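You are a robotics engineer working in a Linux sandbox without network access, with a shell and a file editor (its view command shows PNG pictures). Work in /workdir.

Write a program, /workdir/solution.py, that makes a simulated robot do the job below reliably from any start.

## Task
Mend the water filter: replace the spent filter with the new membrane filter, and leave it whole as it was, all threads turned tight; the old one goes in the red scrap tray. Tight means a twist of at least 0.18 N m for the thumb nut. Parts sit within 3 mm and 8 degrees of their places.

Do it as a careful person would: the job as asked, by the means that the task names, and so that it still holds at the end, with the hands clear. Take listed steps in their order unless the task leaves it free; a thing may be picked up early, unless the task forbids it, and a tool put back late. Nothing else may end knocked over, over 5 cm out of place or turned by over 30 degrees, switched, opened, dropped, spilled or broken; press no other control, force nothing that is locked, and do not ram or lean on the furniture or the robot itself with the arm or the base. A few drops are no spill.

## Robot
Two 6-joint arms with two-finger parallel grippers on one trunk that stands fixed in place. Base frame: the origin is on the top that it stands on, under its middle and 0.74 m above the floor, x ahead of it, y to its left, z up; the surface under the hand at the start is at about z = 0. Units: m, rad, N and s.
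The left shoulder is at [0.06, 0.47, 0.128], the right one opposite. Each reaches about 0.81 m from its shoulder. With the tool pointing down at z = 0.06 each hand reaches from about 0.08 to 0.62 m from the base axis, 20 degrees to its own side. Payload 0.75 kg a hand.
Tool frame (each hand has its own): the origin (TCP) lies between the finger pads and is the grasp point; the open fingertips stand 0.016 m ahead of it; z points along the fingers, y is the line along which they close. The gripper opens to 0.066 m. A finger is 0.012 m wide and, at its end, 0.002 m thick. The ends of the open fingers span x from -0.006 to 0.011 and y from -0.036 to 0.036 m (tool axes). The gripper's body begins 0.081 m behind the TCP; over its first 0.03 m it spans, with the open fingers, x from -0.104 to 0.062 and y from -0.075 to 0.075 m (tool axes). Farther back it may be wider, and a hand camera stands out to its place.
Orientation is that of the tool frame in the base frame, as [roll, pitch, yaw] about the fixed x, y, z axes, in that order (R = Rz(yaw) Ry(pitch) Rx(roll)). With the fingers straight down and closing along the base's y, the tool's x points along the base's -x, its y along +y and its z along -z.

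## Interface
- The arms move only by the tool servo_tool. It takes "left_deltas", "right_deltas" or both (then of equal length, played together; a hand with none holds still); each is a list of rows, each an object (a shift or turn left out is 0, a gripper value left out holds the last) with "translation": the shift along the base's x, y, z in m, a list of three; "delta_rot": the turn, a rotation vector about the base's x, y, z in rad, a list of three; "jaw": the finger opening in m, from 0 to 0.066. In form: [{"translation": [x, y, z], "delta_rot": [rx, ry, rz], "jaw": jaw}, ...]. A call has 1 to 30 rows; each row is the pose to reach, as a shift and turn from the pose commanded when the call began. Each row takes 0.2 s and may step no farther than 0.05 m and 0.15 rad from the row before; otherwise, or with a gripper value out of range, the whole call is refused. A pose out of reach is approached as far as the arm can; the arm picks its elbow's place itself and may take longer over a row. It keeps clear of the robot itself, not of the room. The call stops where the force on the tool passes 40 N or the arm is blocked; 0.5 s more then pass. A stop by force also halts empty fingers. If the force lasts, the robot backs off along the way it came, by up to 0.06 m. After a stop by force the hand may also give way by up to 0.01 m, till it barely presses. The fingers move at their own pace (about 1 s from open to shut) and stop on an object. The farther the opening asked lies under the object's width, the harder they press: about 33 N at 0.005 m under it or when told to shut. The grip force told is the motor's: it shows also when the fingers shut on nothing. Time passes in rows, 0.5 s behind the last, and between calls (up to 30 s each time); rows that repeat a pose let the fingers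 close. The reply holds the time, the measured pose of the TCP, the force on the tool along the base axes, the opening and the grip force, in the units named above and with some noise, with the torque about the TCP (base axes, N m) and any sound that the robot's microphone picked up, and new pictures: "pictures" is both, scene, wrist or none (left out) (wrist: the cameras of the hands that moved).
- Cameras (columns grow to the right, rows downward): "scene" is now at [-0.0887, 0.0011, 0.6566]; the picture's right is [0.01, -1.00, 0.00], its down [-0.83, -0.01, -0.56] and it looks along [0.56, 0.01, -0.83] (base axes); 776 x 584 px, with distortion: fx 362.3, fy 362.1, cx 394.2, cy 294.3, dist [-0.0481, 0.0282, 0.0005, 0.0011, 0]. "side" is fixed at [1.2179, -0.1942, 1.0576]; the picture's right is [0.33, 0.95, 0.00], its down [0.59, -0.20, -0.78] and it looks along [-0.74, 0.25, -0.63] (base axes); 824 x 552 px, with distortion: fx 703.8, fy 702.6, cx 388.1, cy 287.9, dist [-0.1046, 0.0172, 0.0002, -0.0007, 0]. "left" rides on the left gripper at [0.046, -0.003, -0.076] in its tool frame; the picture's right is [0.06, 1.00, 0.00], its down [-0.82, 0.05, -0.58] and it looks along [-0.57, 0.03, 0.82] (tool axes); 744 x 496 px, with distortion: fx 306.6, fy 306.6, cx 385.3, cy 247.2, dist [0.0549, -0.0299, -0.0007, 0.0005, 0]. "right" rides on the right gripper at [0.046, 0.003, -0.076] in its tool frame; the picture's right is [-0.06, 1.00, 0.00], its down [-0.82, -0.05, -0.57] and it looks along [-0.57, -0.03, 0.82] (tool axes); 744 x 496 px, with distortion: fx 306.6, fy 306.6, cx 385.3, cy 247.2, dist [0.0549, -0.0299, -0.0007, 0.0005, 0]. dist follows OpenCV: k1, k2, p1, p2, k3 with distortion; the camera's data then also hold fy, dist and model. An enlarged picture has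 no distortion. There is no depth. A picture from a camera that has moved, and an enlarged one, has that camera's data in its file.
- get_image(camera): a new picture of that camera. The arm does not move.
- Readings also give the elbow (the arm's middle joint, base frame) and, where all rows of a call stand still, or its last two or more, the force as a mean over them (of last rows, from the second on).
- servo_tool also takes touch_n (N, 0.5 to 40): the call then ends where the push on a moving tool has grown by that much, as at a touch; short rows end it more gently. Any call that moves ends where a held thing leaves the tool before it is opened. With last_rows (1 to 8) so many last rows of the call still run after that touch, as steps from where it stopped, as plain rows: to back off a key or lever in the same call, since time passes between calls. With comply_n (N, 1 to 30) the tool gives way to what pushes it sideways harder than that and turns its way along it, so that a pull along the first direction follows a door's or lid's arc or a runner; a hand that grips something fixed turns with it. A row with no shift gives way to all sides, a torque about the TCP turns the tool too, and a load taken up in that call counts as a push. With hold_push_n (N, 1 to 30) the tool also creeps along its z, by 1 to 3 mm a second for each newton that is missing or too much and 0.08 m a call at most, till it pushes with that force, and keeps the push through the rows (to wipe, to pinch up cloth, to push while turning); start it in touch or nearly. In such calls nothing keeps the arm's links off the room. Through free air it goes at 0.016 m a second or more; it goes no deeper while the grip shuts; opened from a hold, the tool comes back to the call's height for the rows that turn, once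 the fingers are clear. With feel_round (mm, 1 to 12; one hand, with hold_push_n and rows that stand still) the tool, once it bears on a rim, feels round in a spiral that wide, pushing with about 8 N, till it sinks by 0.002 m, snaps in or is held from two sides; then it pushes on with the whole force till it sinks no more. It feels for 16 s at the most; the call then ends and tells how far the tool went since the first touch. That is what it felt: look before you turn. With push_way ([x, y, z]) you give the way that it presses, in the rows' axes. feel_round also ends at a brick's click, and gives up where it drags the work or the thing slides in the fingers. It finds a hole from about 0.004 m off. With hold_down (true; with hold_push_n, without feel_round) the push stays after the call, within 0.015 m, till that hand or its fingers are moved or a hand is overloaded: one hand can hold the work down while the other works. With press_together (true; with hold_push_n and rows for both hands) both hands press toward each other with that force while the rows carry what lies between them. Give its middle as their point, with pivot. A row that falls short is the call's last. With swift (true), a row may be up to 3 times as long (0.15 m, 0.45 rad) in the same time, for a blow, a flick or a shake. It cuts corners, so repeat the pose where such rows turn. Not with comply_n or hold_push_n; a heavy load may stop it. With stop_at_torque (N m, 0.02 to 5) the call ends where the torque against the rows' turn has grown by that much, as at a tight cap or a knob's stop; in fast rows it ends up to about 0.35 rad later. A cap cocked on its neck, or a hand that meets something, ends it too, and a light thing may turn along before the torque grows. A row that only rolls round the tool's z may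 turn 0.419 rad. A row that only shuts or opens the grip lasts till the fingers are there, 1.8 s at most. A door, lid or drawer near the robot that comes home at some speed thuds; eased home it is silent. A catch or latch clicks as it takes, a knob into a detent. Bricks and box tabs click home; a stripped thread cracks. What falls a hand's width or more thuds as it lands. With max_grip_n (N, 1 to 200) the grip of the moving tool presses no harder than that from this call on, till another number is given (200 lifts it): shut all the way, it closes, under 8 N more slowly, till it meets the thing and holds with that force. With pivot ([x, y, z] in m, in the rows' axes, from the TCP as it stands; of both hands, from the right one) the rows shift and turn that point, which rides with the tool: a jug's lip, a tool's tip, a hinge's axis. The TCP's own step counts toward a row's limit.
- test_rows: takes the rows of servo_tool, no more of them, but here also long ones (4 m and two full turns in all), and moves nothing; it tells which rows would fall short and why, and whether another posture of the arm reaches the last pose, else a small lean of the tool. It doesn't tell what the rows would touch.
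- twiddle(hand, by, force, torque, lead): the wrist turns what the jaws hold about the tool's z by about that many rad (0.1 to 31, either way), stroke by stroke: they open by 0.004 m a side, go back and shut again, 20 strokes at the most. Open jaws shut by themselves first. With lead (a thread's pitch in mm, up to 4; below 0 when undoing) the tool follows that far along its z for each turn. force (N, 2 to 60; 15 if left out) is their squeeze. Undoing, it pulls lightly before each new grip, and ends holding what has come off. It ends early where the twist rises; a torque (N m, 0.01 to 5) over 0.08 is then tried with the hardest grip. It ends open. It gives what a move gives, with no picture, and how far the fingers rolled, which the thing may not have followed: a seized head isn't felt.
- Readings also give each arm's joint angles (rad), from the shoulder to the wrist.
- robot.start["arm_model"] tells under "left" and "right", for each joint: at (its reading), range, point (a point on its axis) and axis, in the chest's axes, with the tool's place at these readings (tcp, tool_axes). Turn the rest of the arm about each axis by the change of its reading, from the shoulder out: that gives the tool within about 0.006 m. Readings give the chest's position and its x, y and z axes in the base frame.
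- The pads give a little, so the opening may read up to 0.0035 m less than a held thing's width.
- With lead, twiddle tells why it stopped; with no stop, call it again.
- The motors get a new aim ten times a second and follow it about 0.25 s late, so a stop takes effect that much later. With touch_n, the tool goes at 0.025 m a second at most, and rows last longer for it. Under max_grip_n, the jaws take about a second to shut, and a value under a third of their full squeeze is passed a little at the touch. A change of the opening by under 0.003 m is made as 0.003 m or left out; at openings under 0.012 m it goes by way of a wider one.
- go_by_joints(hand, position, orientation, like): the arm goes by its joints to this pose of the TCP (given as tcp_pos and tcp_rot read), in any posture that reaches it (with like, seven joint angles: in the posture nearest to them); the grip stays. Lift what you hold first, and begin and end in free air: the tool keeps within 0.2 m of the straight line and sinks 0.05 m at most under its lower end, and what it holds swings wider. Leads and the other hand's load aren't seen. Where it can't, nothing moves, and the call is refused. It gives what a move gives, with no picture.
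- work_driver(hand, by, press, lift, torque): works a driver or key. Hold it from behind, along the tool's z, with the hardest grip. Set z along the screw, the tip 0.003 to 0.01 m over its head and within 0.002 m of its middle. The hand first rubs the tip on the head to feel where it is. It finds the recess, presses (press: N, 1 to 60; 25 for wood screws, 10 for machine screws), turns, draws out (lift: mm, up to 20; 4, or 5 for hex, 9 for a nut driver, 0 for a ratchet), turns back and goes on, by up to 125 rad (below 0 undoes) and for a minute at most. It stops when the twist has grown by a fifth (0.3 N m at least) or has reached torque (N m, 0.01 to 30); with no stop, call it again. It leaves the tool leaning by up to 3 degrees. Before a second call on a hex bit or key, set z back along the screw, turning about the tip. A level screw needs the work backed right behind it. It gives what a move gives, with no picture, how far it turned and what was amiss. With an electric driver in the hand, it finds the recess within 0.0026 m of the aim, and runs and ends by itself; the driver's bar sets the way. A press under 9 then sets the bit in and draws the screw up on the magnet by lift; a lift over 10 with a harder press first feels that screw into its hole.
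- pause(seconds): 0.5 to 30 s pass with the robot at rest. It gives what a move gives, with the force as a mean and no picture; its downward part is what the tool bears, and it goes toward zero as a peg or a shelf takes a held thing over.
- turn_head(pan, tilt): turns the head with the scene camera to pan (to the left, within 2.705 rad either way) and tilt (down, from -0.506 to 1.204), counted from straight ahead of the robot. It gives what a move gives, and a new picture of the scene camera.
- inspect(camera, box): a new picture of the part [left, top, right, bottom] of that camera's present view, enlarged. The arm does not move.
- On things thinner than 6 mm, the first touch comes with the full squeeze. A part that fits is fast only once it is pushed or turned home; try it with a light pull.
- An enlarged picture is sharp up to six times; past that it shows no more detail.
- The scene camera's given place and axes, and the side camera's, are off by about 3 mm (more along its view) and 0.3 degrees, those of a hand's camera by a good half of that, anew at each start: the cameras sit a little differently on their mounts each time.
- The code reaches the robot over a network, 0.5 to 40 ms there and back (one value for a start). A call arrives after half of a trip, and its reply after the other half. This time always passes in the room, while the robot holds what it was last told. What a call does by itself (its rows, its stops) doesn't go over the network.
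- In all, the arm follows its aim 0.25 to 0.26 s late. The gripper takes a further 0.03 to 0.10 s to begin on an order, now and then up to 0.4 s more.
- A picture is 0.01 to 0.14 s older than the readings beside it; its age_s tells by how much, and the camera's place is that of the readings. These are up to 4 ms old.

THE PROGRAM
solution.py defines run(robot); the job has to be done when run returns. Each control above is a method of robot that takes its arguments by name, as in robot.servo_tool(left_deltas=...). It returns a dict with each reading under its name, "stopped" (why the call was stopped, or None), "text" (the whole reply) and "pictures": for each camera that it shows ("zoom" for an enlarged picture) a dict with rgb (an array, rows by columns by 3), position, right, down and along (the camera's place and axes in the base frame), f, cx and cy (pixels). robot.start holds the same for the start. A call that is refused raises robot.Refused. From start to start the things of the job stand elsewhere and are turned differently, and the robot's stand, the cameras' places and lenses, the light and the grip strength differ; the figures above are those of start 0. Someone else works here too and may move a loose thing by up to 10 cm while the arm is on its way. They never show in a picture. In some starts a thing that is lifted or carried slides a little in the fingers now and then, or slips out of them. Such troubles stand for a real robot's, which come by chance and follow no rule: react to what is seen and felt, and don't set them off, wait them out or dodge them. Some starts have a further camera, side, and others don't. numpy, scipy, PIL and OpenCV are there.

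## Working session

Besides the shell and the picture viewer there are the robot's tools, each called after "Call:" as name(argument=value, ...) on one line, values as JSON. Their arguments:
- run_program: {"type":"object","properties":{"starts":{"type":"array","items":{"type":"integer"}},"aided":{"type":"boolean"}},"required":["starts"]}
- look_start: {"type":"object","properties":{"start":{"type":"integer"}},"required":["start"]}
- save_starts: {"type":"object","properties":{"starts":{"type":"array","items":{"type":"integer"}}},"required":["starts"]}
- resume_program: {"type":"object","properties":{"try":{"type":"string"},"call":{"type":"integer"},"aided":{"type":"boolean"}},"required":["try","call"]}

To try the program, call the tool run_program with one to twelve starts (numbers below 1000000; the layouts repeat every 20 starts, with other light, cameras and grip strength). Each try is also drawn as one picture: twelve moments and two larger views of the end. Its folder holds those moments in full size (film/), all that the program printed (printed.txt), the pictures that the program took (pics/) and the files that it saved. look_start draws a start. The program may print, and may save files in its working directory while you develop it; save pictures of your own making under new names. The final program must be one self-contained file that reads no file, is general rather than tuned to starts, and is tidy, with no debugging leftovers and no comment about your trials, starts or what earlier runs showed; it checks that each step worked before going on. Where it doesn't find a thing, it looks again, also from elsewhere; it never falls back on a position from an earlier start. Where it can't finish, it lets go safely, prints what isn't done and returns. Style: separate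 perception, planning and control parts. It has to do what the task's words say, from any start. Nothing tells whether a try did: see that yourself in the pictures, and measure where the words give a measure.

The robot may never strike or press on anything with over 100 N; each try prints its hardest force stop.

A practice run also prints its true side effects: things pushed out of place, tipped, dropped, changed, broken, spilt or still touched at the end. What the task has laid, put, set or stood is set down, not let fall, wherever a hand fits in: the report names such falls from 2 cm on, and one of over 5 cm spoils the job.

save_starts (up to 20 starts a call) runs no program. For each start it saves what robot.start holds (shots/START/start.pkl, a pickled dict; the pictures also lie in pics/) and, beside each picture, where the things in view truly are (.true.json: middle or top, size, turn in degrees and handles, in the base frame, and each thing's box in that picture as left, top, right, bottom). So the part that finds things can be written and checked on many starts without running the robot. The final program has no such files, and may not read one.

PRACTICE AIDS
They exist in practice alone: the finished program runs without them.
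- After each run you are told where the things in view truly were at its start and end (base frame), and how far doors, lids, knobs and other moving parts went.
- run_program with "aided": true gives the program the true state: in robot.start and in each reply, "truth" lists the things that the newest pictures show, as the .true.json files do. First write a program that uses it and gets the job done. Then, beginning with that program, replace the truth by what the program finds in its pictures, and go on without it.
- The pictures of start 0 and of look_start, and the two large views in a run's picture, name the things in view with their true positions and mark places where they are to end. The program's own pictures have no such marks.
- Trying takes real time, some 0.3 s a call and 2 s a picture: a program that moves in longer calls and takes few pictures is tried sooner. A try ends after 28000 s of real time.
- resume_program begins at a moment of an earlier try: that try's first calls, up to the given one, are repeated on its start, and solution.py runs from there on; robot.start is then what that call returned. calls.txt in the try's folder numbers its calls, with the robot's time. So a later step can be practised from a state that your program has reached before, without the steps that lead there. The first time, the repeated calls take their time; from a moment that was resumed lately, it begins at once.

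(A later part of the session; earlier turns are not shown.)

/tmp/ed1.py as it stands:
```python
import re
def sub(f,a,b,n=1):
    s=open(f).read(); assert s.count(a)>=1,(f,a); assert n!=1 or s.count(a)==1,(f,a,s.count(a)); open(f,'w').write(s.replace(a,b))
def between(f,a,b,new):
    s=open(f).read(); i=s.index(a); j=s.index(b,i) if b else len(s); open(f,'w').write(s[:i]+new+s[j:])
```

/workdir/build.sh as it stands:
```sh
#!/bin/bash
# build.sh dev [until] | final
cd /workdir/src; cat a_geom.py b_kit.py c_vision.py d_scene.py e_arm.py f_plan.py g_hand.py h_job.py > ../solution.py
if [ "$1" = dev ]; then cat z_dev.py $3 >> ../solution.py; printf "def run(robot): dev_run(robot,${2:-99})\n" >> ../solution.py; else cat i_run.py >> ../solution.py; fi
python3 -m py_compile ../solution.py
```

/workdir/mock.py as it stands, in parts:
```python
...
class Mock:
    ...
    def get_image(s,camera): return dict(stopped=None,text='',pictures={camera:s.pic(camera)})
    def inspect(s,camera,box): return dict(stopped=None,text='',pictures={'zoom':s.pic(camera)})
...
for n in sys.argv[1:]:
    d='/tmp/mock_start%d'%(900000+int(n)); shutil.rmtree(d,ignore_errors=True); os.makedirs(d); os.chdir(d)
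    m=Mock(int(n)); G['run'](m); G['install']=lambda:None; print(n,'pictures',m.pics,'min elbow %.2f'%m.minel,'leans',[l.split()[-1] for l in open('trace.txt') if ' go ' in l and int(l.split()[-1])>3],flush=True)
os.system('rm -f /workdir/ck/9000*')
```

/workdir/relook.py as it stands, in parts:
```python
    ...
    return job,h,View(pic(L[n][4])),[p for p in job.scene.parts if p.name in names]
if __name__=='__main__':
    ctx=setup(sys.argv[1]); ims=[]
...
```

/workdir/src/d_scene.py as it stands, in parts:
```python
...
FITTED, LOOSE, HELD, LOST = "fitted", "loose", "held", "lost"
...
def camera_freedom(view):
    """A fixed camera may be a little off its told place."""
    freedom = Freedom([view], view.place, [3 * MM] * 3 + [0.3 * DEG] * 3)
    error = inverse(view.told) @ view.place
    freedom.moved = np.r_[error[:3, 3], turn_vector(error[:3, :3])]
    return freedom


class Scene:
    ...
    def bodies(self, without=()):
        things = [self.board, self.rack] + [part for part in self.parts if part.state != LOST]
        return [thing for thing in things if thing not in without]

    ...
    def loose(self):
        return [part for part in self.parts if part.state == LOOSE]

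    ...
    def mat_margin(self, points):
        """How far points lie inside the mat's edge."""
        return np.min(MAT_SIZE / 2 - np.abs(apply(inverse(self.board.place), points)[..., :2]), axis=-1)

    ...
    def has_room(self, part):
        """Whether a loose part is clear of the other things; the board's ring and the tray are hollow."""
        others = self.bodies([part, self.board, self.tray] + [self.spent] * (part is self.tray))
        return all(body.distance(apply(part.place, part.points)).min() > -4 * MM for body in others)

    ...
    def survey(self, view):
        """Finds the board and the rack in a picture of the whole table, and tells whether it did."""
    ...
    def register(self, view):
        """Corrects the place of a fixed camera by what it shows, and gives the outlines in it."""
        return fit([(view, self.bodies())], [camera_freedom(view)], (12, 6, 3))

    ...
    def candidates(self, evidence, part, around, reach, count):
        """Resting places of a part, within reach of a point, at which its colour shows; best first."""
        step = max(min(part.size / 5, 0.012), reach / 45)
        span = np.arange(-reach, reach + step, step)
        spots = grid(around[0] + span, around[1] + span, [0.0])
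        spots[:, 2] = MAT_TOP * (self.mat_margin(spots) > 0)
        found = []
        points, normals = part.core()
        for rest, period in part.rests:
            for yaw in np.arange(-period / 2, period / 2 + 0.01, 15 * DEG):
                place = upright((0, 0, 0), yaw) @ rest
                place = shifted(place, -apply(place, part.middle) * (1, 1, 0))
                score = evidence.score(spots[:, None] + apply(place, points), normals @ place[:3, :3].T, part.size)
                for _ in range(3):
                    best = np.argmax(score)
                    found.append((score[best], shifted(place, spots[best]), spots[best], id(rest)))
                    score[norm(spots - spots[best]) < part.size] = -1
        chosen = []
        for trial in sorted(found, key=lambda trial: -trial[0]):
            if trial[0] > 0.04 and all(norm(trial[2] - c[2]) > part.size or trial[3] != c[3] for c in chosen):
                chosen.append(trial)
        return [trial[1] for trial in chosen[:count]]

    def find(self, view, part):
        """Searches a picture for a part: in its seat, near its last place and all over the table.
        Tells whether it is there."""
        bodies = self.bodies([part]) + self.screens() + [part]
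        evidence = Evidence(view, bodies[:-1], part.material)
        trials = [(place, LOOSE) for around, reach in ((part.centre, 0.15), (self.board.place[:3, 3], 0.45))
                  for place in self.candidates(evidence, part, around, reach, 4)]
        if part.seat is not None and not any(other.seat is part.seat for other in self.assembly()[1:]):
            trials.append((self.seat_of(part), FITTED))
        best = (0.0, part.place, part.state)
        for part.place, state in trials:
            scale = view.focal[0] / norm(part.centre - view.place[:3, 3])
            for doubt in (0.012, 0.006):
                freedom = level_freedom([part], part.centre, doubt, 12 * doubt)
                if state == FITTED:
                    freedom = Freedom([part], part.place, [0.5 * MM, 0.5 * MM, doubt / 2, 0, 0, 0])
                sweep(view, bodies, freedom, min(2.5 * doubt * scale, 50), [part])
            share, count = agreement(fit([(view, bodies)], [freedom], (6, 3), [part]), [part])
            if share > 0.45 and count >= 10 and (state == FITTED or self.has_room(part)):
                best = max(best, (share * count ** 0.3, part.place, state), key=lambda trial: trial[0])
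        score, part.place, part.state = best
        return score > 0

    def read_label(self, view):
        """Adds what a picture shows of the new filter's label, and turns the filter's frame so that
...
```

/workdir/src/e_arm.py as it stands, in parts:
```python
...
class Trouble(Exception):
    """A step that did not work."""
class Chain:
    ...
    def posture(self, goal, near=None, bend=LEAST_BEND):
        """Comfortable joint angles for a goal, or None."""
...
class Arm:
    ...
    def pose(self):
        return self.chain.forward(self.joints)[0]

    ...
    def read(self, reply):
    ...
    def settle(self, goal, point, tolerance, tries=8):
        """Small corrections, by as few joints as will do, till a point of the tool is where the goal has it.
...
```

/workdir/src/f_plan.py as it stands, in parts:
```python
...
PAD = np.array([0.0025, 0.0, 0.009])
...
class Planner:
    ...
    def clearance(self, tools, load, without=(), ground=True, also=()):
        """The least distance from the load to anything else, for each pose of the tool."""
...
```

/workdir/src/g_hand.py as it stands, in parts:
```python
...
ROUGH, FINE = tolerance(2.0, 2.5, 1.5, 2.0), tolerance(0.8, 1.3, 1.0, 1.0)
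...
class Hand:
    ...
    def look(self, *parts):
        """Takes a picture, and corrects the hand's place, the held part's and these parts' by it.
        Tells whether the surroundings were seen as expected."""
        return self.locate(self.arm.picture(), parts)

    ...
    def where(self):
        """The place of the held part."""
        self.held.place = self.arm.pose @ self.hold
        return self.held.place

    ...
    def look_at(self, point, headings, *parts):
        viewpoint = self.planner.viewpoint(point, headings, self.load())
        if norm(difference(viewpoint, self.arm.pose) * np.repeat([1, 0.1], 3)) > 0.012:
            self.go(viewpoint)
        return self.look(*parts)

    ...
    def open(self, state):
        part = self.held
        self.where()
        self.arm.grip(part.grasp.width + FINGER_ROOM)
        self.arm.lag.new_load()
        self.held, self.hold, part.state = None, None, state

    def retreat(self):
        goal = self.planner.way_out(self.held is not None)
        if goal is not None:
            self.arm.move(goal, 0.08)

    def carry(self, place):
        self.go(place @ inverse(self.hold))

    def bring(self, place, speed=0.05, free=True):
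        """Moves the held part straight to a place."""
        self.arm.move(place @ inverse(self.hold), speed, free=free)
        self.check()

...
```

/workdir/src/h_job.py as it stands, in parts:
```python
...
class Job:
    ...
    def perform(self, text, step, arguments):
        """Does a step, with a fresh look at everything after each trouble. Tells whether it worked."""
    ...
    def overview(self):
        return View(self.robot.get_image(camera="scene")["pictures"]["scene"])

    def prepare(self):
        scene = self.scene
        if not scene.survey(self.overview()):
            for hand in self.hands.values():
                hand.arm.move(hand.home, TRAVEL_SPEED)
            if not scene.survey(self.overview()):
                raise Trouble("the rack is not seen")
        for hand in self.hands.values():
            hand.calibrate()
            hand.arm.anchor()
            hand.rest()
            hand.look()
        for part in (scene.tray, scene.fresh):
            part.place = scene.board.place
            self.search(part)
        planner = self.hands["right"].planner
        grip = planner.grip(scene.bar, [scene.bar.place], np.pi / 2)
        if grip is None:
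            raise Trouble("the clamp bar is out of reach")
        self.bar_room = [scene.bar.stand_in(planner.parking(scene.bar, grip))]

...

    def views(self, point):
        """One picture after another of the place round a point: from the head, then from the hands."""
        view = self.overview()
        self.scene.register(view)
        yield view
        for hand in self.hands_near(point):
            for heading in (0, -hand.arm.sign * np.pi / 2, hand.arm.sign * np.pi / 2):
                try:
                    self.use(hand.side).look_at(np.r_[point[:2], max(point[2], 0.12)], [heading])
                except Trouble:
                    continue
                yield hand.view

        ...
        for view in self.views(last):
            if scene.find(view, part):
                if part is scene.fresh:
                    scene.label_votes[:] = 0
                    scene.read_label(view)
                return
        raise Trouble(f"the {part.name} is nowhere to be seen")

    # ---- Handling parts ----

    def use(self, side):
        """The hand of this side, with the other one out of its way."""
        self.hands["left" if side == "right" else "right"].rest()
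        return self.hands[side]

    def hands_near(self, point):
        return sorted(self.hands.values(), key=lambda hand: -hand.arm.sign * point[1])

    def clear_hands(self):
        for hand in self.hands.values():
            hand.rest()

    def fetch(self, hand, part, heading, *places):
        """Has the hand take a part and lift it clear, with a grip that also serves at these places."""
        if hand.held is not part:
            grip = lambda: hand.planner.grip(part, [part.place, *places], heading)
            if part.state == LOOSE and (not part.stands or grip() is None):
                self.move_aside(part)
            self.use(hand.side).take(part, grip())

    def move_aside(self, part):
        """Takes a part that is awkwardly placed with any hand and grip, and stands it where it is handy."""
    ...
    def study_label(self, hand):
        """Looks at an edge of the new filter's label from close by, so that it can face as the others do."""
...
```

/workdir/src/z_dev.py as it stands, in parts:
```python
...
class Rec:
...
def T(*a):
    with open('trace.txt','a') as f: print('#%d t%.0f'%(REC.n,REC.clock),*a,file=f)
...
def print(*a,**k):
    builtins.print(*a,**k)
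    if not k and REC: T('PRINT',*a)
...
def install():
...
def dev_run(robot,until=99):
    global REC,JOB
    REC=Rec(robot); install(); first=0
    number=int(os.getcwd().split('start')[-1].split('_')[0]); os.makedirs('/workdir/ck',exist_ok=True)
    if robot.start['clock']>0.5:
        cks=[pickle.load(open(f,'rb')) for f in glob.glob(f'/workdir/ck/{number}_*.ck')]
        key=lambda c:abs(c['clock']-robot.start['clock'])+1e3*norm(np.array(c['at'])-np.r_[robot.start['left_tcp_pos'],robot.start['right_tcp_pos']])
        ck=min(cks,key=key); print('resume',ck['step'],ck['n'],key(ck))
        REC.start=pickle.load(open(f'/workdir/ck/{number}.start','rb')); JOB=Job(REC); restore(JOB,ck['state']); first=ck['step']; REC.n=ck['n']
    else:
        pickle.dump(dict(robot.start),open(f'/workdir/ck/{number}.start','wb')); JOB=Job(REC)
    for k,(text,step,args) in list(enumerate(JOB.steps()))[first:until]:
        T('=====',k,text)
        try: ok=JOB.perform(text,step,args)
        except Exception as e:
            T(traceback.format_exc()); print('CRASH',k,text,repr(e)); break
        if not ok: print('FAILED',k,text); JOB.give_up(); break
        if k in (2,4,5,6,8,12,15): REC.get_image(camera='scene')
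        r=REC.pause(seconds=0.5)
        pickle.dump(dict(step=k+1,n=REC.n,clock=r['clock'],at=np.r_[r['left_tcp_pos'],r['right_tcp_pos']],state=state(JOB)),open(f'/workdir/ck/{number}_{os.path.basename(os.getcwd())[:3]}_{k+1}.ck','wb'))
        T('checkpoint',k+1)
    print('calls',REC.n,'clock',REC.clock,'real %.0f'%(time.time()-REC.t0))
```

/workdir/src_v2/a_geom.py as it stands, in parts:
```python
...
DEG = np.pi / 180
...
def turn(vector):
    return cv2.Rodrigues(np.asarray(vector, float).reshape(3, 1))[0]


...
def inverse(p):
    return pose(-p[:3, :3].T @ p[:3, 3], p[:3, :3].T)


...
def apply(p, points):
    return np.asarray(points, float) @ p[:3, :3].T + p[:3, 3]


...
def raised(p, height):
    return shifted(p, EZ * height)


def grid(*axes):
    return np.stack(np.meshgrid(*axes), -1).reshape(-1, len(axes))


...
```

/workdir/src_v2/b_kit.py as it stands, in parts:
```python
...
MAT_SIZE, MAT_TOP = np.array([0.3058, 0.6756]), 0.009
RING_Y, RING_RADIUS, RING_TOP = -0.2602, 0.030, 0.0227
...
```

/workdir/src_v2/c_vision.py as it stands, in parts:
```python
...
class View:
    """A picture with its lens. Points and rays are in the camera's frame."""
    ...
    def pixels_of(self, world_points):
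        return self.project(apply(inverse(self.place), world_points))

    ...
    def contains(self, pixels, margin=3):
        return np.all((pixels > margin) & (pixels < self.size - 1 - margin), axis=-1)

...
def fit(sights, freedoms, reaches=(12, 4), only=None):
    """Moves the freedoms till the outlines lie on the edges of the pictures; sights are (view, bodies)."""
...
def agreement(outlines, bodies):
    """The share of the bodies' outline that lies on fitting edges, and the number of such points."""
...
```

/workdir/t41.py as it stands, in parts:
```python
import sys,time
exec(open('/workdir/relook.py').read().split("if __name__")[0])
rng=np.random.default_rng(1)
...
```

```bash
cd /workdir; grep -n -B6 -A8 "inspect(" src_old/*.py src_v1/*.py | cut -c1-170 | head -50; grep -l '"zoom"\|zoom' runs/*/calls.txt | head -3; ls runs/*/pics/*zoom*.json 2>/dev/null | head -2; grep -h inspect runs/*/calls.txt | head -3
```

```text
src_old/x_exp1.py-48-    for F in range(5,60,5):
src_old/x_exp1.py-49-        r=a.play([q0+np.sign(up)*FRICTION_LAG*(np.abs(up)>0.004)+a.strain(EZ*F)]); show(a,'pull %d'%F,G)
src_old/x_exp1.py-50-        if r['stopped'] or a.pose[2,3]-G[2,3]>0.012: break
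src_old/x_exp1.py-51-    B=[b for b in B if b.name!='link-1']
src_old/x_exp1.py-52-    look(a,B); truth(robot,'pipe link','filter rack','spent filter')
src_old/x_exp1.py-53-    G=pose(K+(0,-0.063,0.225),pointing_down(90*DEG)); a.move(G); show(a,'move',G); look(a,B)
src_old/x_exp1.py:54:    robot.inspect(camera='scene',box=[330,200,490,320]); truth(robot,'pipe link')
src_old/x_exp1.py-55-    G=pose(K+(-0.125,-0.2,0.225),pointing_down(90*DEG)); a.move(G); show(a,'move',G)
src_old/x_exp1.py-56-    G=pose(K+(-0.125,-0.2,0.045),pointing_down(90*DEG)); a.move(G); show(a,'move',G); look(a,B)
src_old/x_exp1.py-57-    G=pose(K+(-0.125,-0.2,0.030),pointing_down(90*DEG)); a.move(G,0.03); show(a,'move',G)
src_old/x_exp1.py-58-    a.grip(0.04)
src_old/x_exp1.py-59-    G=pose(K+(-0.125,-0.2,0.225),pointing_down(90*DEG)); a.move(G); show(a,'move',G)
src_old/x_exp1.py-60-    G=pose(K+(0,-0.15,0.21),pointing_down(90*DEG)); a.move(G); show(a,'move',G); look(a,B)
src_old/x_exp1.py-61-    G=pose(K+(0,-0.15,0.177),pointing_down(90*DEG)); a.move(G,0.06); show(a,'move',G)
src_old/x_exp1.py-62-    print(a.settle(G)); show(a,'settle',G); look(a,B); print(a.settle(G)); show(a,'settle',G)
--
src_old/x_exp2.py-75-        if k%2 or z2-z1>0.004: look(a,B,learn=False); truth(robot,'thumb nut')
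src_old/x_exp2.py-76-        if z2-z1>0.005: break
src_old/x_exp2.py-77-        a.read(robot.servo_tool(right_deltas=a.rows([base+up*0.1]*2)))
src_old/x_exp2.py-78-        a.grip(0.036); roll(2.9)
src_old/x_exp2.py-79-        fix(upright(0.179+0.00115*(k+1)),1)
src_old/x_exp2.py-80-    go(upright(a.pose[2,3]+0.02)); look(a,B,learn=False); truth(robot,'thumb nut')
src_old/x_exp2.py:81:    robot.inspect(camera='right',box=[300,100,470,260])
src_old/x_exp2.py-82-def run(robot):
src_old/x_exp2.py-83-    robot=Rec(robot)
src_old/x_exp2.py-84-    s=int(os.getcwd().split('start')[1]) if 'start' in os.getcwd() else 0
src_old/x_exp2.py-85-    (sysid if s in(2,3) else nut)(robot)
src_old/x_exp2.py-86-    print('real',time.time()-robot.t0)
runs/002_start0/pics/002_zoom.json
runs/002_start0/pics/003_zoom.json
2 2.2 s inspect
3 2.3 s inspect
4 2.3 s inspect
```

```bash
cd /workdir; ls runs/*/pics/*zoom*.png | head -20; cat runs/002_start0/pics/002_zoom.json | tr -d ' \n' | cut -c1-600; echo; python3 -c "
from PIL import Image; import glob
for f in sorted(glob.glob('runs/*/pics/*zoom*.png'))[:12]: print(f,Image.open(f).size)"; grep -h "box=" src_old/*.py t*.py | grep -o "box=[^)]*" | head
```

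```text
runs/002_start0/pics/002_zoom.png
runs/002_start0/pics/003_zoom.png
runs/002_start0/pics/004_zoom.png
runs/002_start0/pics/005_zoom.png
runs/002_start0/pics/006_zoom.png
runs/002_start0/pics/007_zoom.png
runs/005_start0/pics/036_zoom.png
runs/005_start1/pics/030_zoom.png
runs/005_start4/pics/037_zoom.png
runs/006_start0/pics/044_zoom.png
{"position":[-0.0887,0.0011,0.6566],"right":[0.015,-0.9999,0.0],"down":[-0.8271,-0.0124,-0.5619],"along":[0.5618,0.0084,-0.8272],"f":1188.6,"cx":904.7,"cy":691.2,"age_s":0.031}

runs/002_start0/pics/002_zoom.png (776, 584)
runs/002_start0/pics/003_zoom.png (776, 584)
runs/002_start0/pics/004_zoom.png (776, 584)
runs/002_start0/pics/005_zoom.png (744, 500)
runs/002_start0/pics/006_zoom.png (824, 549)
runs/002_start0/pics/007_zoom.png (744, 500)
runs/005_start0/pics/036_zoom.png (776, 584)
runs/005_start1/pics/030_zoom.png (776, 584)
runs/005_start4/pics/037_zoom.png (776, 584)
runs/006_start0/pics/044_zoom.png (744, 500)
box=[330,200,490,320]
box=[300,100,470,260]
```

```bash
cd /workdir; export OMP_NUM_THREADS=1; cat > /tmp/e3.py <<'EOF'
exec(open('/tmp/ed1.py').read())
H='src/h_job.py'
sub(H,'''    def prepare(self):''','''    def close_up(self, part):
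        """An enlarged picture from the head of all round a part's last place, down to the table."""
        view, points = self.overview(), apply(part.place, part.points)
        self.scene.register(view)
        low, high = (points.min(0) - 0.12) * (1, 1, 0), points.max(0) + (0.12, 0.12, 0)
        pixels = view.pixels_of(grid(*np.c_[low, high]))
        first = np.clip(pixels.min(0), 0, view.size - 100)
        box = np.r_[first, np.clip(pixels.max(0), first + 100, view.size)].astype(int).tolist()
        enlarged = View(self.robot.inspect(camera="scene", box=box)["pictures"]["zoom"])
        enlarged.place = view.place
        return enlarged

    def prepare(self):''')
sub(H,'''        for part in (scene.tray, scene.fresh):
            part.place = scene.board.place
''','''        for part, y in ((scene.tray, -RING_Y), (scene.fresh, RING_Y)):
            part.place = scene.board.place @ pose((0, y, MAT_TOP))
''')
between(H,'    def views(self','    # ---- Handling parts','''    def views(self, part):
        """One picture after another: of a part's last place from the head and from the hands, then of the whole table."""
        point = part.centre
        yield self.close_up(part)
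        for hand in self.hands_near(point):
            for heading in (0, -hand.arm.sign * np.pi / 2, hand.arm.sign * np.pi / 2):
                try:
                    self.use(hand.side).look_at(np.r_[point[:2], max(point[2], 0.16)], [heading])
                except Trouble:
                    continue
                yield hand.view
        self.clear_hands()
        view = self.overview()
        self.scene.register(view)
        yield view

    def search(self, part):
        """Finds a part that has gone from its place."""
        for view in self.views(part):
            if self.scene.find(view, part):
                if part is self.scene.fresh:
                    self.scene.label_votes[:] = 0
                    self.scene.read_label(view)
                return
        raise Trouble(f"the {part.name} is nowhere to be seen")

''')
D='src/d_scene.py'
sub(D,'if share > 0.45 and count >= 10 and (state','if share > 0.62 and count >= 12 and (state')
sub(D,'''                best = max(best, (share * count ** 0.3, part.place, state), key=lambda trial: trial[0])
        score, part.place, part.state = best
''','''                best = max(best, (share * count ** 0.3, part.place, state), key=lambda trial: trial[0])
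        score, part.place, part.state = best
''')
Z='src/z_dev.py'
sub(Z,"        if k in (2,4,5,6,8,12,15): REC.get_image(camera='scene')\n","""        if k in (2,4,5,6,8,12,15): REC.get_image(camera='scene')
        if k==5:
            for p in JOB.scene.loose(): JOB.close_up(p); T('closeup',p.name)
        if k==12: T('RECHECK'); JOB.perform('recheck',JOB.screw_nut,('right',))
""")
EOF
python3 /tmp/e3.py; cat > src/x_exp.py <<'EOF'
_dev_run=dev_run
def lay(job,hand,spot,axis,angle,height):
    part=hand.held
    R=turn(np.array(axis,float)*angle*DEG)@hand.where()[:3,:3]
    place=pose(apply(job.scene.rack.place,spot),R); low=apply(place,part.points)[:,2].min()
    place=raised(place,MAT_TOP+height-low)
    hand.carry(raised(place,0.04)); hand.look(); hand.bring(place); hand.arm.settle(place@inverse(hand.hold),PAD,ROUGH)
    hand.open(LOOSE); hand.retreat(); T('LAID',part.name)
def experiment(robot,number):
    global REC,JOB
    REC=Rec(robot); install(); JOB=job=Job(REC); S=job.scene; kind=number//1000
    P=lambda text,f,*a:(T('=====',text),job.perform(text,f,a))[1]
    P('prepare',job.prepare)
    if kind in (1,2):
        side='right' if number%2==0 else 'left'; hand=job.use(side); link=S.links[side]; sg=hand.arm.sign
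        job.fetch(hand,link,-sg*np.pi/2)
        if kind==1: lay(job,hand,(-0.11,sg*0.2,0),(0,1,0),45,0.004)
        else: lay(job,hand,(-0.068,sg*0.09,0),(0,1,0),-25,0.002)
        P('fit',job.fit_link,side); P('clear',job.clear_hands)
    if kind==3:
        hand=job.use('right'); job.fetch(hand,S.fresh,0.0)
        lay(job,hand,(-0.1,-0.13,0),(1,0,0),-30 if number%2 else 30,0.003); S.fresh.state=LOST; job.clear_hands()
        def stand():
            if S.fresh.state==LOST: job.search(S.fresh)
            if not S.fresh.stands: job.move_aside(S.fresh)
            job.study_label(job.use('right'))
        P('stand',stand); P('clear',job.clear_hands)
    REC.get_image(camera='scene')
def dev_run(robot,until=99):
    number=int(os.getcwd().split('start')[-1].split('_')[0])
    if 1000<=number<9000: experiment(robot,number)
    else: _dev_run(robot,until)
EOF
./build.sh dev 99 x_exp.py; cat > t42.py <<'EOF'
import sys,time,json
exec(open('/workdir/relook.py').read().split("if __name__")[0])
st=pickle.load(open('/workdir/shots/0/start.pkl','rb'))
class F: start=st; Refused=Exception
job=Job(F); S=job.scene
def load(f):
    p=json.load(open(f+'.json')); p['rgb']=np.array(Image.open(f+'.png').convert('RGB')); return View(p)
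v=View(st['pictures']['scene']); print(S.survey(v))
for n in (2,3,4):
    z=load(f'runs/002_start0/pics/00{n}_zoom'); z.place=v.place; print(n,z.focal,z.centre)
    for p,y in ((S.tray,.26),(S.fresh,-.26)):
        p.state=LOST; p.place=S.board.place@pose((0,y,MAT_TOP)); t=time.time(); ok=S.find(z,p); print(p.name,ok,p.place[:3,3]*1e3,p.tilt,'%.1f'%(time.time()-t), agreement(fit([(z,S.bodies())],[camera_freedom(z)],(3,)),[p]) if ok else ''); z.place=v.place
EOF
python3 t42.py; python3 - <<'EOF'
import json
for t in json.load(open('/workdir/shots/0/pics/000_scene.true.json')) if False else []: print(t)
EOF
ls shots/0 shots/0/pics | head -12
```

```text
True
2 [1188.6 1188.6] [904.2 690.7]
scrap tray False [312.38 256.89   9.  ] 0.0 1.6 
new filter True [559.24 368.43  24.  ] 1.5707963267948966 3.7 (0.4025974025974026, 31)
3 [2101.9 2101.9] [616.4 375.1]
scrap tray True [359.83 311.83   9.  ] 0.0 1.7 (0.21428571428571427, 21)
new filter False [ 312.17 -263.11    9.  ] 0.0 3.6 
4 [2103.5 2103.5] [ 61.8 374.9]
scrap tray False [312.38 256.89   9.  ] 0.0 1.3 
new filter False [ 312.17 -263.11    9.  ] 0.0 3.6 
shots/0:
pics
start.pkl

shots/0/pics:
000_left.json
000_left.png
000_left.true.json
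000_right.json
000_right.png
000_right.true.json
000_scene.json
```

```bash
cd /workdir; python3 -c "
from PIL import Image
ims=[Image.open(f'runs/002_start0/pics/00{n}_zoom.png').resize((388,292)) for n in (2,3,4)]
o=Image.new('RGB',(388*3,292)); [o.paste(i,(388*k,0)) for k,i in enumerate(ims)]; o.save('v/z3.png')"; head -8 runs/002_start0/calls.txt
```

```text
1 2.2 s servo_tool
2 2.2 s inspect
3 2.3 s inspect
4 2.3 s inspect
5 2.3 s inspect
6 2.3 s inspect
7 2.4 s inspect
```

View /workdir/v/z3.png

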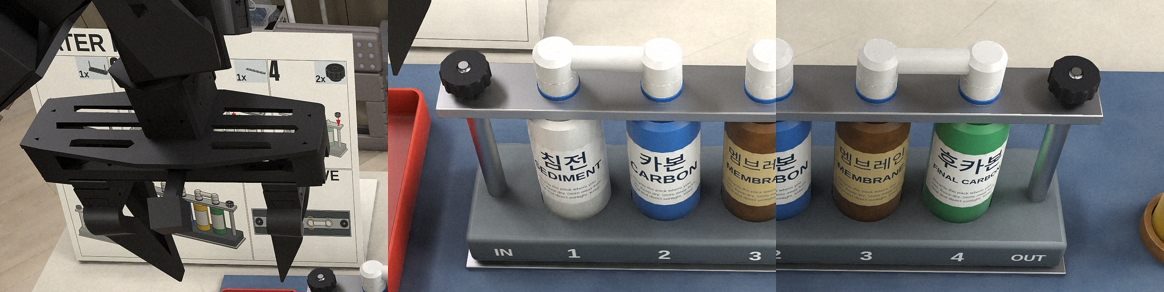

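```bash
cd /workdir; export OMP_NUM_THREADS=1; cat > /tmp/e4.py <<'EOF'
exec(open('/tmp/ed1.py').read())
D='src/d_scene.py'
sub(D,'''        spots[:, 2] = MAT_TOP * (self.mat_margin(spots) > 0)
''','''        spots = spots[apply(inverse(self.board.place), spots)[:, 0] < MAT_SIZE[0] / 2 + 0.03]
        spots[:, 2] = MAT_TOP * (self.mat_margin(spots) > 0)
''')
sub(D,'''            if share > 0.62 and count >= 12 and (state == FITTED or self.has_room(part)):
''','''            framed = view.contains(view.pixels_of(apply(part.place, part.points))).mean() > 0.8
            if share > 0.62 and count >= 12 and framed and (state == FITTED or self.has_room(part)):
''')
EOF
python3 /tmp/e4.py; ./build.sh dev 99 x_exp.py; python3 t42.py; python3 - <<'EOF'
s=open('/workdir/mock.py').read()
s=s.replace("d='/tmp/mock_start%d'%(900000+int(n))","d='/tmp/mock_start%d'%(900000+int(n) if int(n)<1000 else int(n))").replace("m=Mock(int(n))","m=Mock(int(n)%20)")
open('/workdir/mock.py','w').write(s)
EOF
(python3 mock.py 4 1000 1001 2>&1 | tail -12 & python3 mock.py 2000 2001 2>&1 | tail; wait) | cut -c1-250
```

```text
True
2 [1188.6 1188.6] [904.2 690.7]
scrap tray False [312.38 256.89   9.  ] 0.0 1.1 
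new filter False [ 312.17 -263.11    9.  ] 0.0 2.8 
3 [2101.9 2101.9] [616.4 375.1]
scrap tray False [312.38 256.89   9.  ] 0.0 1.3 
new filter False [ 312.17 -263.11    9.  ] 0.0 2.9 
4 [2103.5 2103.5] [ 61.8 374.9]
scrap tray False [312.38 256.89   9.  ] 0.0 1.0 
new filter False [ 312.17 -263.11    9.  ] 0.0 2.9 
    self.go(place @ inverse(self.hold))
    ~~~~~~~^^^^^^^^^^^^^^^^^^^^^^^^^^^^
  File "solution.py", line 2241, in g
    r=f(s,*a,**k); after(s,a,k,r,pre); return r
  File "solution.py", line 1631, in go
    self.arm.follow(self.planner.route(goal, self.load(jaw)), jaw)
                    ~~~~~~~~~~~~~~~~~~^^^^^^^^^^^^^^^^^^^^^^
  File "solution.py", line 1466, in route
    raise Trouble(f"the {self.arm.side} hand has no free way to {goal[:3, 3].round(3)}")
sol.Trouble: the left hand has no free way to [0.191 0.084 0.081]
    ~~~~~~~~~~^^^^^^^^^^^^^^^^^^^^
  File "solution.py", line 1717, in carry
    self.go(place @ inverse(self.hold))
    ~~~~~~~^^^^^^^^^^^^^^^^^^^^^^^^^^^^
  File "solution.py", line 2241, in g
    r=f(s,*a,**k); after(s,a,k,r,pre); return r
  File "solution.py", line 1631, in go
    self.arm.follow(self.planner.route(goal, self.load(jaw)), jaw)
                    ~~~~~~~~~~~~~~~~~~^^^^^^^^^^^^^^^^^^^^^^
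  File "solution.py", line 1466, in route
    raise Trouble(f"the {self.arm.side} hand has no free way to {goal[:3, 3].round(3)}")
sol.Trouble: the right hand has no free way to [ 0.231 -0.201  0.081]
```

```bash
cd /workdir; export OMP_NUM_THREADS=1; python3 - <<'EOF'
s=open('src/x_exp.py').read()
s=s.replace("(0,1,0),45,0.004","(0,1,0),-45,0.004")
s=s.replace("    hand.carry(raised","    g=place@inverse(hand.hold); print('lay',[hand.arm.chain.posture(raised(g,h)) for h in (0,0.04)],hand.planner.clearance([g,raised(g,0.04)],hand.load()))\n    hand.carry(raised")
open('src/x_exp.py','w').write(s)
EOF
./build.sh dev 99 x_exp.py; (for n in 1000 1001; do python3 mock.py $n 2>&1 | grep -v '^ ' | tail -4; done & for n in 2000 2001; do python3 mock.py $n 2>&1 | grep -v '^ '| tail -4; done; wait) | cut -c1-250
```

```text
lay [array([ 1.31775726,  0.30695239,  1.88339433, -0.54424417,  0.91308946,
2000 pictures 28 min elbow 0.67 leans ['25', '25']
lay [array([ 1.60288945,  0.09521804,  2.3961748 , -1.00697621,  0.99068379,
While trying to fit: the right hand has no grip on the right pipe link.
1000 pictures 36 min elbow 0.67 leans ['45', '5', '40', '27', '27', '20', '19']
lay [array([ 1.45059695,  0.29958756,  1.89553054, -0.53601291,  0.96420138,
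Traceback (most recent call last):
sol.Trouble: the left hand has no free way to [0.191 0.084 0.081]
lay [array([ 1.78345875,  0.12680459,  2.34913331, -0.89407888,  1.08894883,
Traceback (most recent call last):
sol.Trouble: the left hand has no free way to [0.141 0.194 0.081]
```

```bash
cd /workdir; export OMP_NUM_THREADS=1; sed -i "s/print('lay',\[hand.arm.chain.posture(raised(g,h)) for h in (0,0.04)\],/print('lay',[hand.arm.chain.posture(raised(g,h)) is not None for h in (0,0.04)],hand.planner.clearance([hand.arm.pose],hand.load()),/" src/x_exp.py; ./build.sh dev 99 x_exp.py; (for n in 1001; do python3 mock.py $n 2>&1 | grep -v '^ ' | tail -4; done & for n in 2001; do python3 mock.py $n 2>&1 | grep -v '^ '| tail -4; done; wait) | cut -c1-250; grep -v "look\|push\|settle" /tmp/mock_start1000/trace.txt | cut -c1-170 | sed -n 8,50p
```

```text
lay [True, True] [0.0309693] [-0.01549949 -0.01549949]
Traceback (most recent call last):
sol.Trouble: the left hand has no free way to [0.191 0.084 0.081]
lay [True, True] [0.0309693] [-0.00208938  0.01212674]
Traceback (most recent call last):
sol.Trouble: the left hand has no free way to [0.141 0.194 0.081]
#16 t13 r move [-0.6 -61.4 217.4] miss [0.5 0.9 -5.4][-0.5 0.4 0.0]
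#19 t16 r move [-0.2 -60.7 186.5] miss [0.0 0.2 -1.5][-0.1 0.1 -0.0]
#22 t19 r grip (0,) moved [0.0 0.0 0.0][0.0 0.0 0.0] w 0.013
#23 t20 r move [-0.1 -60.6 199.9] miss [-0.0 -0.0 0.0][0.0 -0.0 0.0]
#24 t22 r move [-0.1 -60.6 214.9] miss [-0.0 -0.0 0.0][0.0 -0.0 0.0]
#25 t23 r move [-0.1 -60.6 229.9] miss [-0.0 -0.0 0.0][0.0 -0.0 0.0]
#26 t23 PRINT lay [array([ 1.60288945,  0.09521804,  2.3961748 , -1.00697621,  0.99068379,
        0.76208449]), array([ 1.60287279, -0.02379512,  2.35673894, -0.92939647,  1.08068675,
        0.61032844])] [0.004 0.044]
#27 t28 r go [-129.4 -197.0 83.0] miss [0.0 -0.4 -2.1][-0.5 -0.0 0.0] q [ 1.6  -0.03  2.36 -0.93  1.08  0.61] lean 45
#29 t30 r move [-129.4 -197.2 41.2] miss [-0.0 -0.1 -0.3][-0.1 -0.0 0.0]
#31 t32 r grip (0.031,) moved [0.0 0.0 0.0][0.0 0.0 0.0] w 0.031
#32 t33 r move [-161.1 -198.0 69.3] miss [-0.1 0.9 3.6][0.8 0.1 0.0]
#32 t33 LAID right pipe link
#32 t33 ===== fit
#33 t37 r go [-133.2 -196.9 99.2] miss [-0.1 -0.3 -3.2][-0.6 0.2 -0.0] q [ 1.18 -0.13  2.16 -0.09  1.06 -0.35] lean 5
#35 t39 r move [-131.4 -197.0 75.8] miss [-0.1 -0.2 -1.2][-0.2 0.1 -0.0]
#37 t40 r move [-129.4 -197.0 51.8] miss [-0.1 -0.2 -0.6][-0.1 0.0 -0.0]
#39 t42 r grip (0,) moved [0.0 0.0 0.0][0.0 0.0 0.0] w 0.013
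#40 t44 r move [-129.4 -197.3 95.3] miss [-0.0 0.2 1.5][0.3 -0.1 -0.0]
#42 t51 r go [-77.6 -317.0 86.6] miss [0.4 0.0 1.9][0.1 -0.5 -0.0] q [ 0.11 -0.34  2.6   0.86  1.   -0.41] lean 40
#44 t53 r move [-76.2 -316.9 50.1] miss [-1.0 -0.1 -2.6][-0.1 0.7 -0.0]
#52 t60 r grip (0.031,) moved [0.0 0.0 0.0][0.0 0.0 0.0] w 0.031
#53 t62 r move [-79.6 -349.6 77.5] miss [0.5 -0.0 1.6][-0.0 -0.5 -0.0]
#54 t62 PRINT While trying to fit: the right hand has no grip on the right pipe link.
#55 t63 r move [-78.8 -377.4 112.5] miss [0.0 -0.0 0.3][-0.0 -0.1 0.0]
#56 t66 r go [-83.6 -367.4 302.3] miss [1.6 0.9 -2.3][-0.3 0.5 0.0] q [ 0.51 -0.48  1.78  0.    1.83  0.51] lean 1
#57 t66    recovered
#58 t70 r go [-85.4 -305.7 90.6] miss [-0.1 -0.1 -0.8][-0.2 0.1 0.0] q [ 1.12 -0.34  2.48 -0.56  1.01  1.35] lean 27
#60 t71 r move [-85.2 -310.1 65.3] miss [-0.1 -0.1 -0.5][-0.1 0.1 0.0]
#62 t72 r move [-85.1 -313.6 45.8] miss [-0.1 -0.1 -0.3][-0.1 0.0 0.0]
#64 t75 r grip (0,) moved [0.0 0.0 0.0][0.0 0.0 0.0] w 0.013
#65 t77 r move [-85.2 -313.7 90.1] miss [0.1 0.1 0.7][0.2 -0.1 -0.0]
#67 t78 r go [-112.2 -257.8 90.6] miss [0.0 0.0 0.2][0.0 -0.0 0.0] q [ 1.3  -0.2   2.35 -0.53  1.1   1.54] lean 27
#69 t80 r move [-112.2 -257.8 49.8] miss [-0.0 -0.0 -0.0][-0.0 0.0 0.0]
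#76 t87 r grip (0.031,) moved [0.0 0.0 0.0][0.0 -0.0 0.0] w 0.031
#77 t88 r move [-116.2 -251.2 90.0] miss [0.0 0.1 0.1][0.0 -0.0 0.0]
#79 t90 r go [-112.9 -261.3 81.7] miss [0.0 0.0 0.0][0.0 -0.0 -0.0] q [ 1.2  -0.3   2.44 -0.42  0.92  1.46] lean 20
#81 t91 r move [-112.9 -261.2 63.3] miss [-0.0 -0.0 -0.0][-0.0 0.0 0.0]
#83 t93 r move [-112.9 -261.2 36.8] miss [-0.0 -0.0 -0.0][-0.0 0.0 0.0]
#85 t95 r grip (0,) moved [0.0 0.0 0.0][0.0 0.0 0.0] w 0.013
#86 t97 r move [-112.9 -261.3 81.7] miss [0.0 0.0 0.0][0.0 -0.0 -0.0]
#88 t103 r go [0.7 -60.0 217.7] miss [-0.9 -1.1 7.1][0.7 -0.5 -0.0] q [ 0.91  0.25  1.32  0.22  1.32 -0.68] lean 19
```

```bash
cd /workdir; export OMP_NUM_THREADS=1; sed -i "/print('lay'/d" src/x_exp.py; ./build.sh dev 99 x_exp.py; (for n in 1002 3000; do python3 mock.py $n 2>&1 | grep -v '^ ' | tail -4; done & for n in 2006 3001; do python3 mock.py $n 2>&1 | grep -v '^ '| tail -4; done; wait) | cut -c1-200; rm -f ck/[123]00*
```

```text
2006 pictures 28 min elbow 0.73 leans ['25', '25']
While trying to fit: the right hand has no free way to [ 0.193 -0.208  0.096].
1002 pictures 30 min elbow 0.69 leans ['45', '5', '40']
Traceback (most recent call last):
sol.Trouble: the right hand has no free way to [ 0.172 -0.06   0.192]
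3000 pictures 18 min elbow 0.67 leans ['30']
```

```bash
cd /workdir; export OMP_NUM_THREADS=1; (for n in 3006; do python3 mock.py $n 2>&1 | grep -v '^ ' | tail -4; done & for n in 2012; do python3 mock.py $n 2>&1 | grep -v '^ '| tail -4; done; wait) | cut -c1-200; rm -f ck/[123]0??[._]*
```

```text
2012 pictures 28 min elbow 0.72 leans ['25', '25']
3006 pictures 18 min elbow 0.82 leans ['30']
```

Call:
run_program(starts=[1000,1002,2006,3000,3006], aided=true)

```text
start 1000: the program ran to its end; ended at 110 s after 80 calls; force stops 0; side effects: none; picture: runs/010_start1000/film.png
truly, at the start (base frame, m): sediment filter middle [0.32, 0.09, 0.098], turned -90.0 degrees; carbon filter middle [0.32, 0.027, 0.098], turned -90.0 degrees; new membrane filter middle [0.31, -0.265, 0.084], turned -90.0 degrees; polishing filter middle [0.32, -0.099, 0.098], turned -90.0 degrees; clamp bar middle [0.32, -0.005, 0.153], turned -90.0 degrees; thumb nut middle [0.32, 0.145, 0.166], turned -90.0 degrees; pipe link middle [0.32, 0.058, 0.175], turned -90.0 degrees; thumb nut middle [0.32, -0.155, 0.166], turned -90.0 degrees; pipe link middle [0.32, -0.068, 0.175], turned -90.0 degrees; spent filter middle [0.32, -0.036, 0.098], turned -90.0 degrees; filter scrap top [0.31, 0.263, 0.013], turned -90.0 degrees; filter rack middle [0.32, -0.005, 0.093], turned -90.0 degrees; red scrap tray middle [0.31, 0.263, 0.027], turned -90.0 degrees; blue kit board middle [0.31, -0.005, 0.012], turned -90.0 degrees; filter leaflet middle [0.583, 0.344, 0.133], turned -91.0 degrees
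truly, at the end (base frame, m): sediment filter middle [0.32, 0.09, 0.098], turned -90.0 degrees; carbon filter middle [0.32, 0.027, 0.098], turned -90.0 degrees; new membrane filter middle [0.31, -0.265, 0.084], turned -90.0 degrees; polishing filter middle [0.32, -0.099, 0.098], turned -90.0 degrees; clamp bar middle [0.32, -0.005, 0.153], turned -90.0 degrees; thumb nut middle [0.32, 0.145, 0.166], turned -90.0 degrees; pipe link middle [0.32, 0.058, 0.175], turned -90.0 degrees; thumb nut middle [0.32, -0.155, 0.166], turned -90.0 degrees; pipe link middle [0.32, -0.068, 0.175], turned -90.0 degrees; spent filter middle [0.32, -0.036, 0.098], turned -90.0 degrees; filter scrap top [0.31, 0.263, 0.013], turned -90.0 degrees; red scrap tray middle [0.31, 0.263, 0.027], turned -90.0 degrees; filter leaflet middle [0.583, 0.344, 0.133], turned -91.0 degrees
While trying to fit: the right hand has no free way to [ 0.185 -0.206  0.096].
While trying to fit: the right pipe link is not seen in its place.

start 1002: the program ran to its end; ended at 90 s after 66 calls; force stops 0; side effects: none; picture: runs/010_start1002/film.png
truly, at the start (base frame, m): sediment filter middle [0.32, 0.09, 0.098], turned -90.0 degrees; carbon filter middle [0.32, 0.027, 0.098], turned -90.0 degrees; new membrane filter middle [0.31, -0.265, 0.084], turned -90.0 degrees; polishing filter middle [0.32, -0.099, 0.098], turned -90.0 degrees; clamp bar middle [0.32, -0.005, 0.153], turned -90.0 degrees; thumb nut middle [0.32, 0.145, 0.166], turned -90.0 degrees; pipe link middle [0.32, 0.058, 0.175], turned -90.0 degrees; thumb nut middle [0.32, -0.155, 0.166], turned -90.0 degrees; pipe link middle [0.32, -0.068, 0.175], turned -90.0 degrees; spent filter middle [0.32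, -0.036, 0.098], turned -90.0 degrees; filter scrap top [0.31, 0.263, 0.013], turned -90.0 degrees; filter rack middle [0.32, -0.005, 0.093], turned -90.0 degrees; blue kit board middle [0.31, -0.005, 0.012], turned -90.0 degrees; red scrap tray middle [0.31, 0.263, 0.027], turned -90.0 degrees; filter leaflet middle [0.565, 0.325, 0.133], turned -90.0 degrees
truly, at the end (base frame, m): sediment filter middle [0.32, 0.09, 0.098], turned -90.0 degrees; carbon filter middle [0.32, 0.027, 0.098], turned -90.0 degrees; new membrane filter middle [0.31, -0.265, 0.084], turned -90.0 degrees; polishing filter middle [0.32, -0.099, 0.098], turned -90.0 degrees; clamp bar middle [0.32, -0.005, 0.153], turned -90.0 degrees; thumb nut middle [0.32, 0.145, 0.166], turned -90.0 degrees; pipe link middle [0.32, 0.058, 0.175], turned -90.0 degrees; thumb nut middle [0.32, -0.155, 0.166], turned -90.0 degrees; pipe link middle [0.32, -0.068, 0.175], turned -90.0 degrees; spent filter middle [0.32, -0.036, 0.098], turned -90.0 degrees; filter scrap top [0.31, 0.263, 0.013], turned -90.0 degrees; red scrap tray middle [0.31, 0.263, 0.027], turned -90.0 degrees; filter leaflet middle [0.565, 0.325, 0.133], turned -90.0 degrees
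While trying to fit: the right pipe link is not seen in its place.

start 2006: the program ran to its end; ended at 115 s after 92 calls; force stops 0; side effects: none; picture: runs/010_start2006/film.png
truly, at the start (base frame, m): sediment filter middle [0.32, 0.09, 0.098], turned -90.0 degrees; carbon filter middle [0.32, 0.027, 0.098], turned -90.0 degrees; new membrane filter middle [0.31, -0.265, 0.084], turned -90.0 degrees; polishing filter middle [0.32, -0.099, 0.098], turned -90.0 degrees; clamp bar middle [0.32, -0.005, 0.153], turned -90.0 degrees; thumb nut middle [0.32, 0.145, 0.166], turned -90.0 degrees; pipe link middle [0.32, 0.058, 0.175], turned -90.0 degrees; thumb nut middle [0.32, -0.155, 0.166], turned -90.0 degrees; pipe link middle [0.32, -0.068, 0.175], turned -90.0 degrees; spent filter middle [0.32, -0.036, 0.098], turned -90.0 degrees; filter scrap top [0.31, 0.263, 0.013], turned -90.0 degrees; filter rack middle [0.32, -0.005, 0.093], turned -90.0 degrees; blue kit board middle [0.31, -0.005, 0.012], turned -90.0 degrees; red scrap tray middle [0.31, 0.263, 0.027], turned -90.0 degrees
truly, at the end (base frame, m): sediment filter middle [0.32, 0.09, 0.098], turned -90.0 degrees; carbon filter middle [0.32, 0.027, 0.098], turned -90.0 degrees; new membrane filter middle [0.31, -0.265, 0.084], turned -90.0 degrees; polishing filter middle [0.32, -0.099, 0.098], turned -90.0 degrees; clamp bar middle [0.32, -0.005, 0.153], turned -90.0 degrees; thumb nut middle [0.32, 0.145, 0.166], turned -90.0 degrees; pipe link middle [0.32, 0.058, 0.175], turned -90.0 degrees; thumb nut middle [0.32, -0.155, 0.166], turned -90.0 degrees; pipe link middle [0.32, -0.068, 0.175], turned -90.0 degrees; spent filter middle [0.32, -0.036, 0.098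], turned -90.0 degrees; filter scrap top [0.31, 0.263, 0.013], turned -90.0 degrees; red scrap tray middle [0.31, 0.263, 0.027], turned -90.0 degrees; filter leaflet middle [0.575, 0.345, 0.133], turned -93.0 degrees
While trying to fit: the right pipe link is not seen in its place.

start 3000: the program ran to its end; ended at 88 s after 62 calls; force stops 0; side effects: none; picture: runs/010_start3000/film.png
truly, at the start (base frame, m): sediment filter middle [0.32, 0.09, 0.098], turned -90.0 degrees; carbon filter middle [0.32, 0.027, 0.098], turned -90.0 degrees; new membrane filter middle [0.31, -0.265, 0.084], turned -90.0 degrees; polishing filter middle [0.32, -0.099, 0.098], turned -90.0 degrees; clamp bar middle [0.32, -0.005, 0.153], turned -90.0 degrees; thumb nut middle [0.32, 0.145, 0.166], turned -90.0 degrees; pipe link middle [0.32, 0.058, 0.175], turned -90.0 degrees; thumb nut middle [0.32, -0.155, 0.166], turned -90.0 degrees; pipe link middle [0.32, -0.068, 0.175], turned -90.0 degrees; spent filter middle [0.32, -0.036, 0.098], turned -90.0 degrees; filter scrap top [0.31, 0.263, 0.013], turned -90.0 degrees; filter rack middle [0.32, -0.005, 0.093], turned -90.0 degrees; red scrap tray middle [0.31, 0.263, 0.027], turned -90.0 degrees; blue kit board middle [0.31, -0.005, 0.012], turned -90.0 degrees; filter leaflet middle [0.583, 0.344, 0.133], turned -91.0 degrees
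truly, at the end (base frame, m): sediment filter middle [0.32, 0.089, 0.098], turned -90.0 degrees; carbon filter middle [0.32, 0.026, 0.098], turned -90.0 degrees; new membrane filter middle [0.389, -0.3, 0.084], turned 105.0 degrees; polishing filter middle [0.32, -0.1, 0.098], turned -90.0 degrees; clamp bar middle [0.32, -0.005, 0.153], turned -90.0 degrees; thumb nut middle [0.32, 0.145, 0.166], turned -90.0 degrees; pipe link middle [0.32, 0.058, 0.175], turned -90.0 degrees; thumb nut middle [0.32, -0.155, 0.166], turned -90.0 degrees; pipe link middle [0.32, -0.068, 0.175], turned -90.0 degrees; spent filter middle [0.32, -0.037, 0.098], turned -90.0 degrees; filter scrap top [0.31, 0.263, 0.013], turned -90.0 degrees; red scrap tray middle [0.31, 0.263, 0.027], turned -90.0 degrees; filter leaflet middle [0.583, 0.344, 0.133], turned -91.0 degrees

start 3006: the program ran to its end; ended at 103 s after 66 calls; force stops 0; side effects: none; picture: runs/010_start3006/film.png
truly, at the start (base frame, m): sediment filter middle [0.32, 0.09, 0.098], turned -90.0 degrees; carbon filter middle [0.32, 0.027, 0.098], turned -90.0 degrees; new membrane filter middle [0.31, -0.265, 0.084], turned -90.0 degrees; polishing filter middle [0.32, -0.099, 0.098], turned -90.0 degrees; clamp bar middle [0.32, -0.005, 0.153], turned -90.0 degrees; thumb nut middle [0.32, 0.145, 0.166], turned -90.0 degrees; pipe link middle [0.32, 0.058, 0.175], turned -90.0 degrees; thumb nut middle [0.32, -0.155, 0.166], turned -90.0 degrees; pipe link middle [0.32, -0.068, 0.175], turned -90.0 degrees; spent filter middle [0.32, -0.036, 0.098], turned -90.0 degrees; filter scrap top [0.31, 0.263, 0.013], turned -90.0 degrees; filter rack middle [0.32, -0.005, 0.093], turned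 -90.0 degrees; blue kit board middle [0.31, -0.005, 0.012], turned -90.0 degrees; red scrap tray middle [0.31, 0.263, 0.027], turned -90.0 degrees; filter leaflet middle [0.575, 0.345, 0.133], turned -93.0 degrees
truly, at the end (base frame, m): sediment filter middle [0.32, 0.09, 0.098], turned -90.0 degrees; carbon filter middle [0.32, 0.027, 0.098], turned -90.0 degrees; new membrane filter middle [0.399, -0.326, 0.033], turned -170.0 degrees; polishing filter middle [0.32, -0.099, 0.098], turned -90.0 degrees; clamp bar middle [0.32, -0.005, 0.153], turned -90.0 degrees; thumb nut middle [0.32, 0.145, 0.166], turned -90.0 degrees; pipe link middle [0.32, 0.058, 0.175], turned -90.0 degrees; thumb nut middle [0.32, -0.155, 0.166], turned -90.0 degrees; pipe link middle [0.32, -0.068, 0.175], turned -90.0 degrees; spent filter middle [0.32, -0.036, 0.098], turned -90.0 degrees; filter scrap top [0.31, 0.263, 0.013], turned -90.0 degrees; red scrap tray middle [0.31, 0.263, 0.027], turned -90.0 degrees; filter leaflet middle [0.575, 0.345, 0.133], turned -93.0 degrees
While trying to stand: the new filter is not seen in its place.
While trying to stand: the right hand has no free way to [ 0.436 -0.391  0.062].
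While trying to stand: the right hand has no free way to [ 0.436 -0.391  0.062].
While trying to stand: the right hand has no free way to [ 0.436 -0.391  0.062].
While trying to stand: the right hand has no free way to [ 0.436 -0.391  0.062].
While trying to stand: the right hand has no free way to [ 0.436 -0.391  0.062].
```

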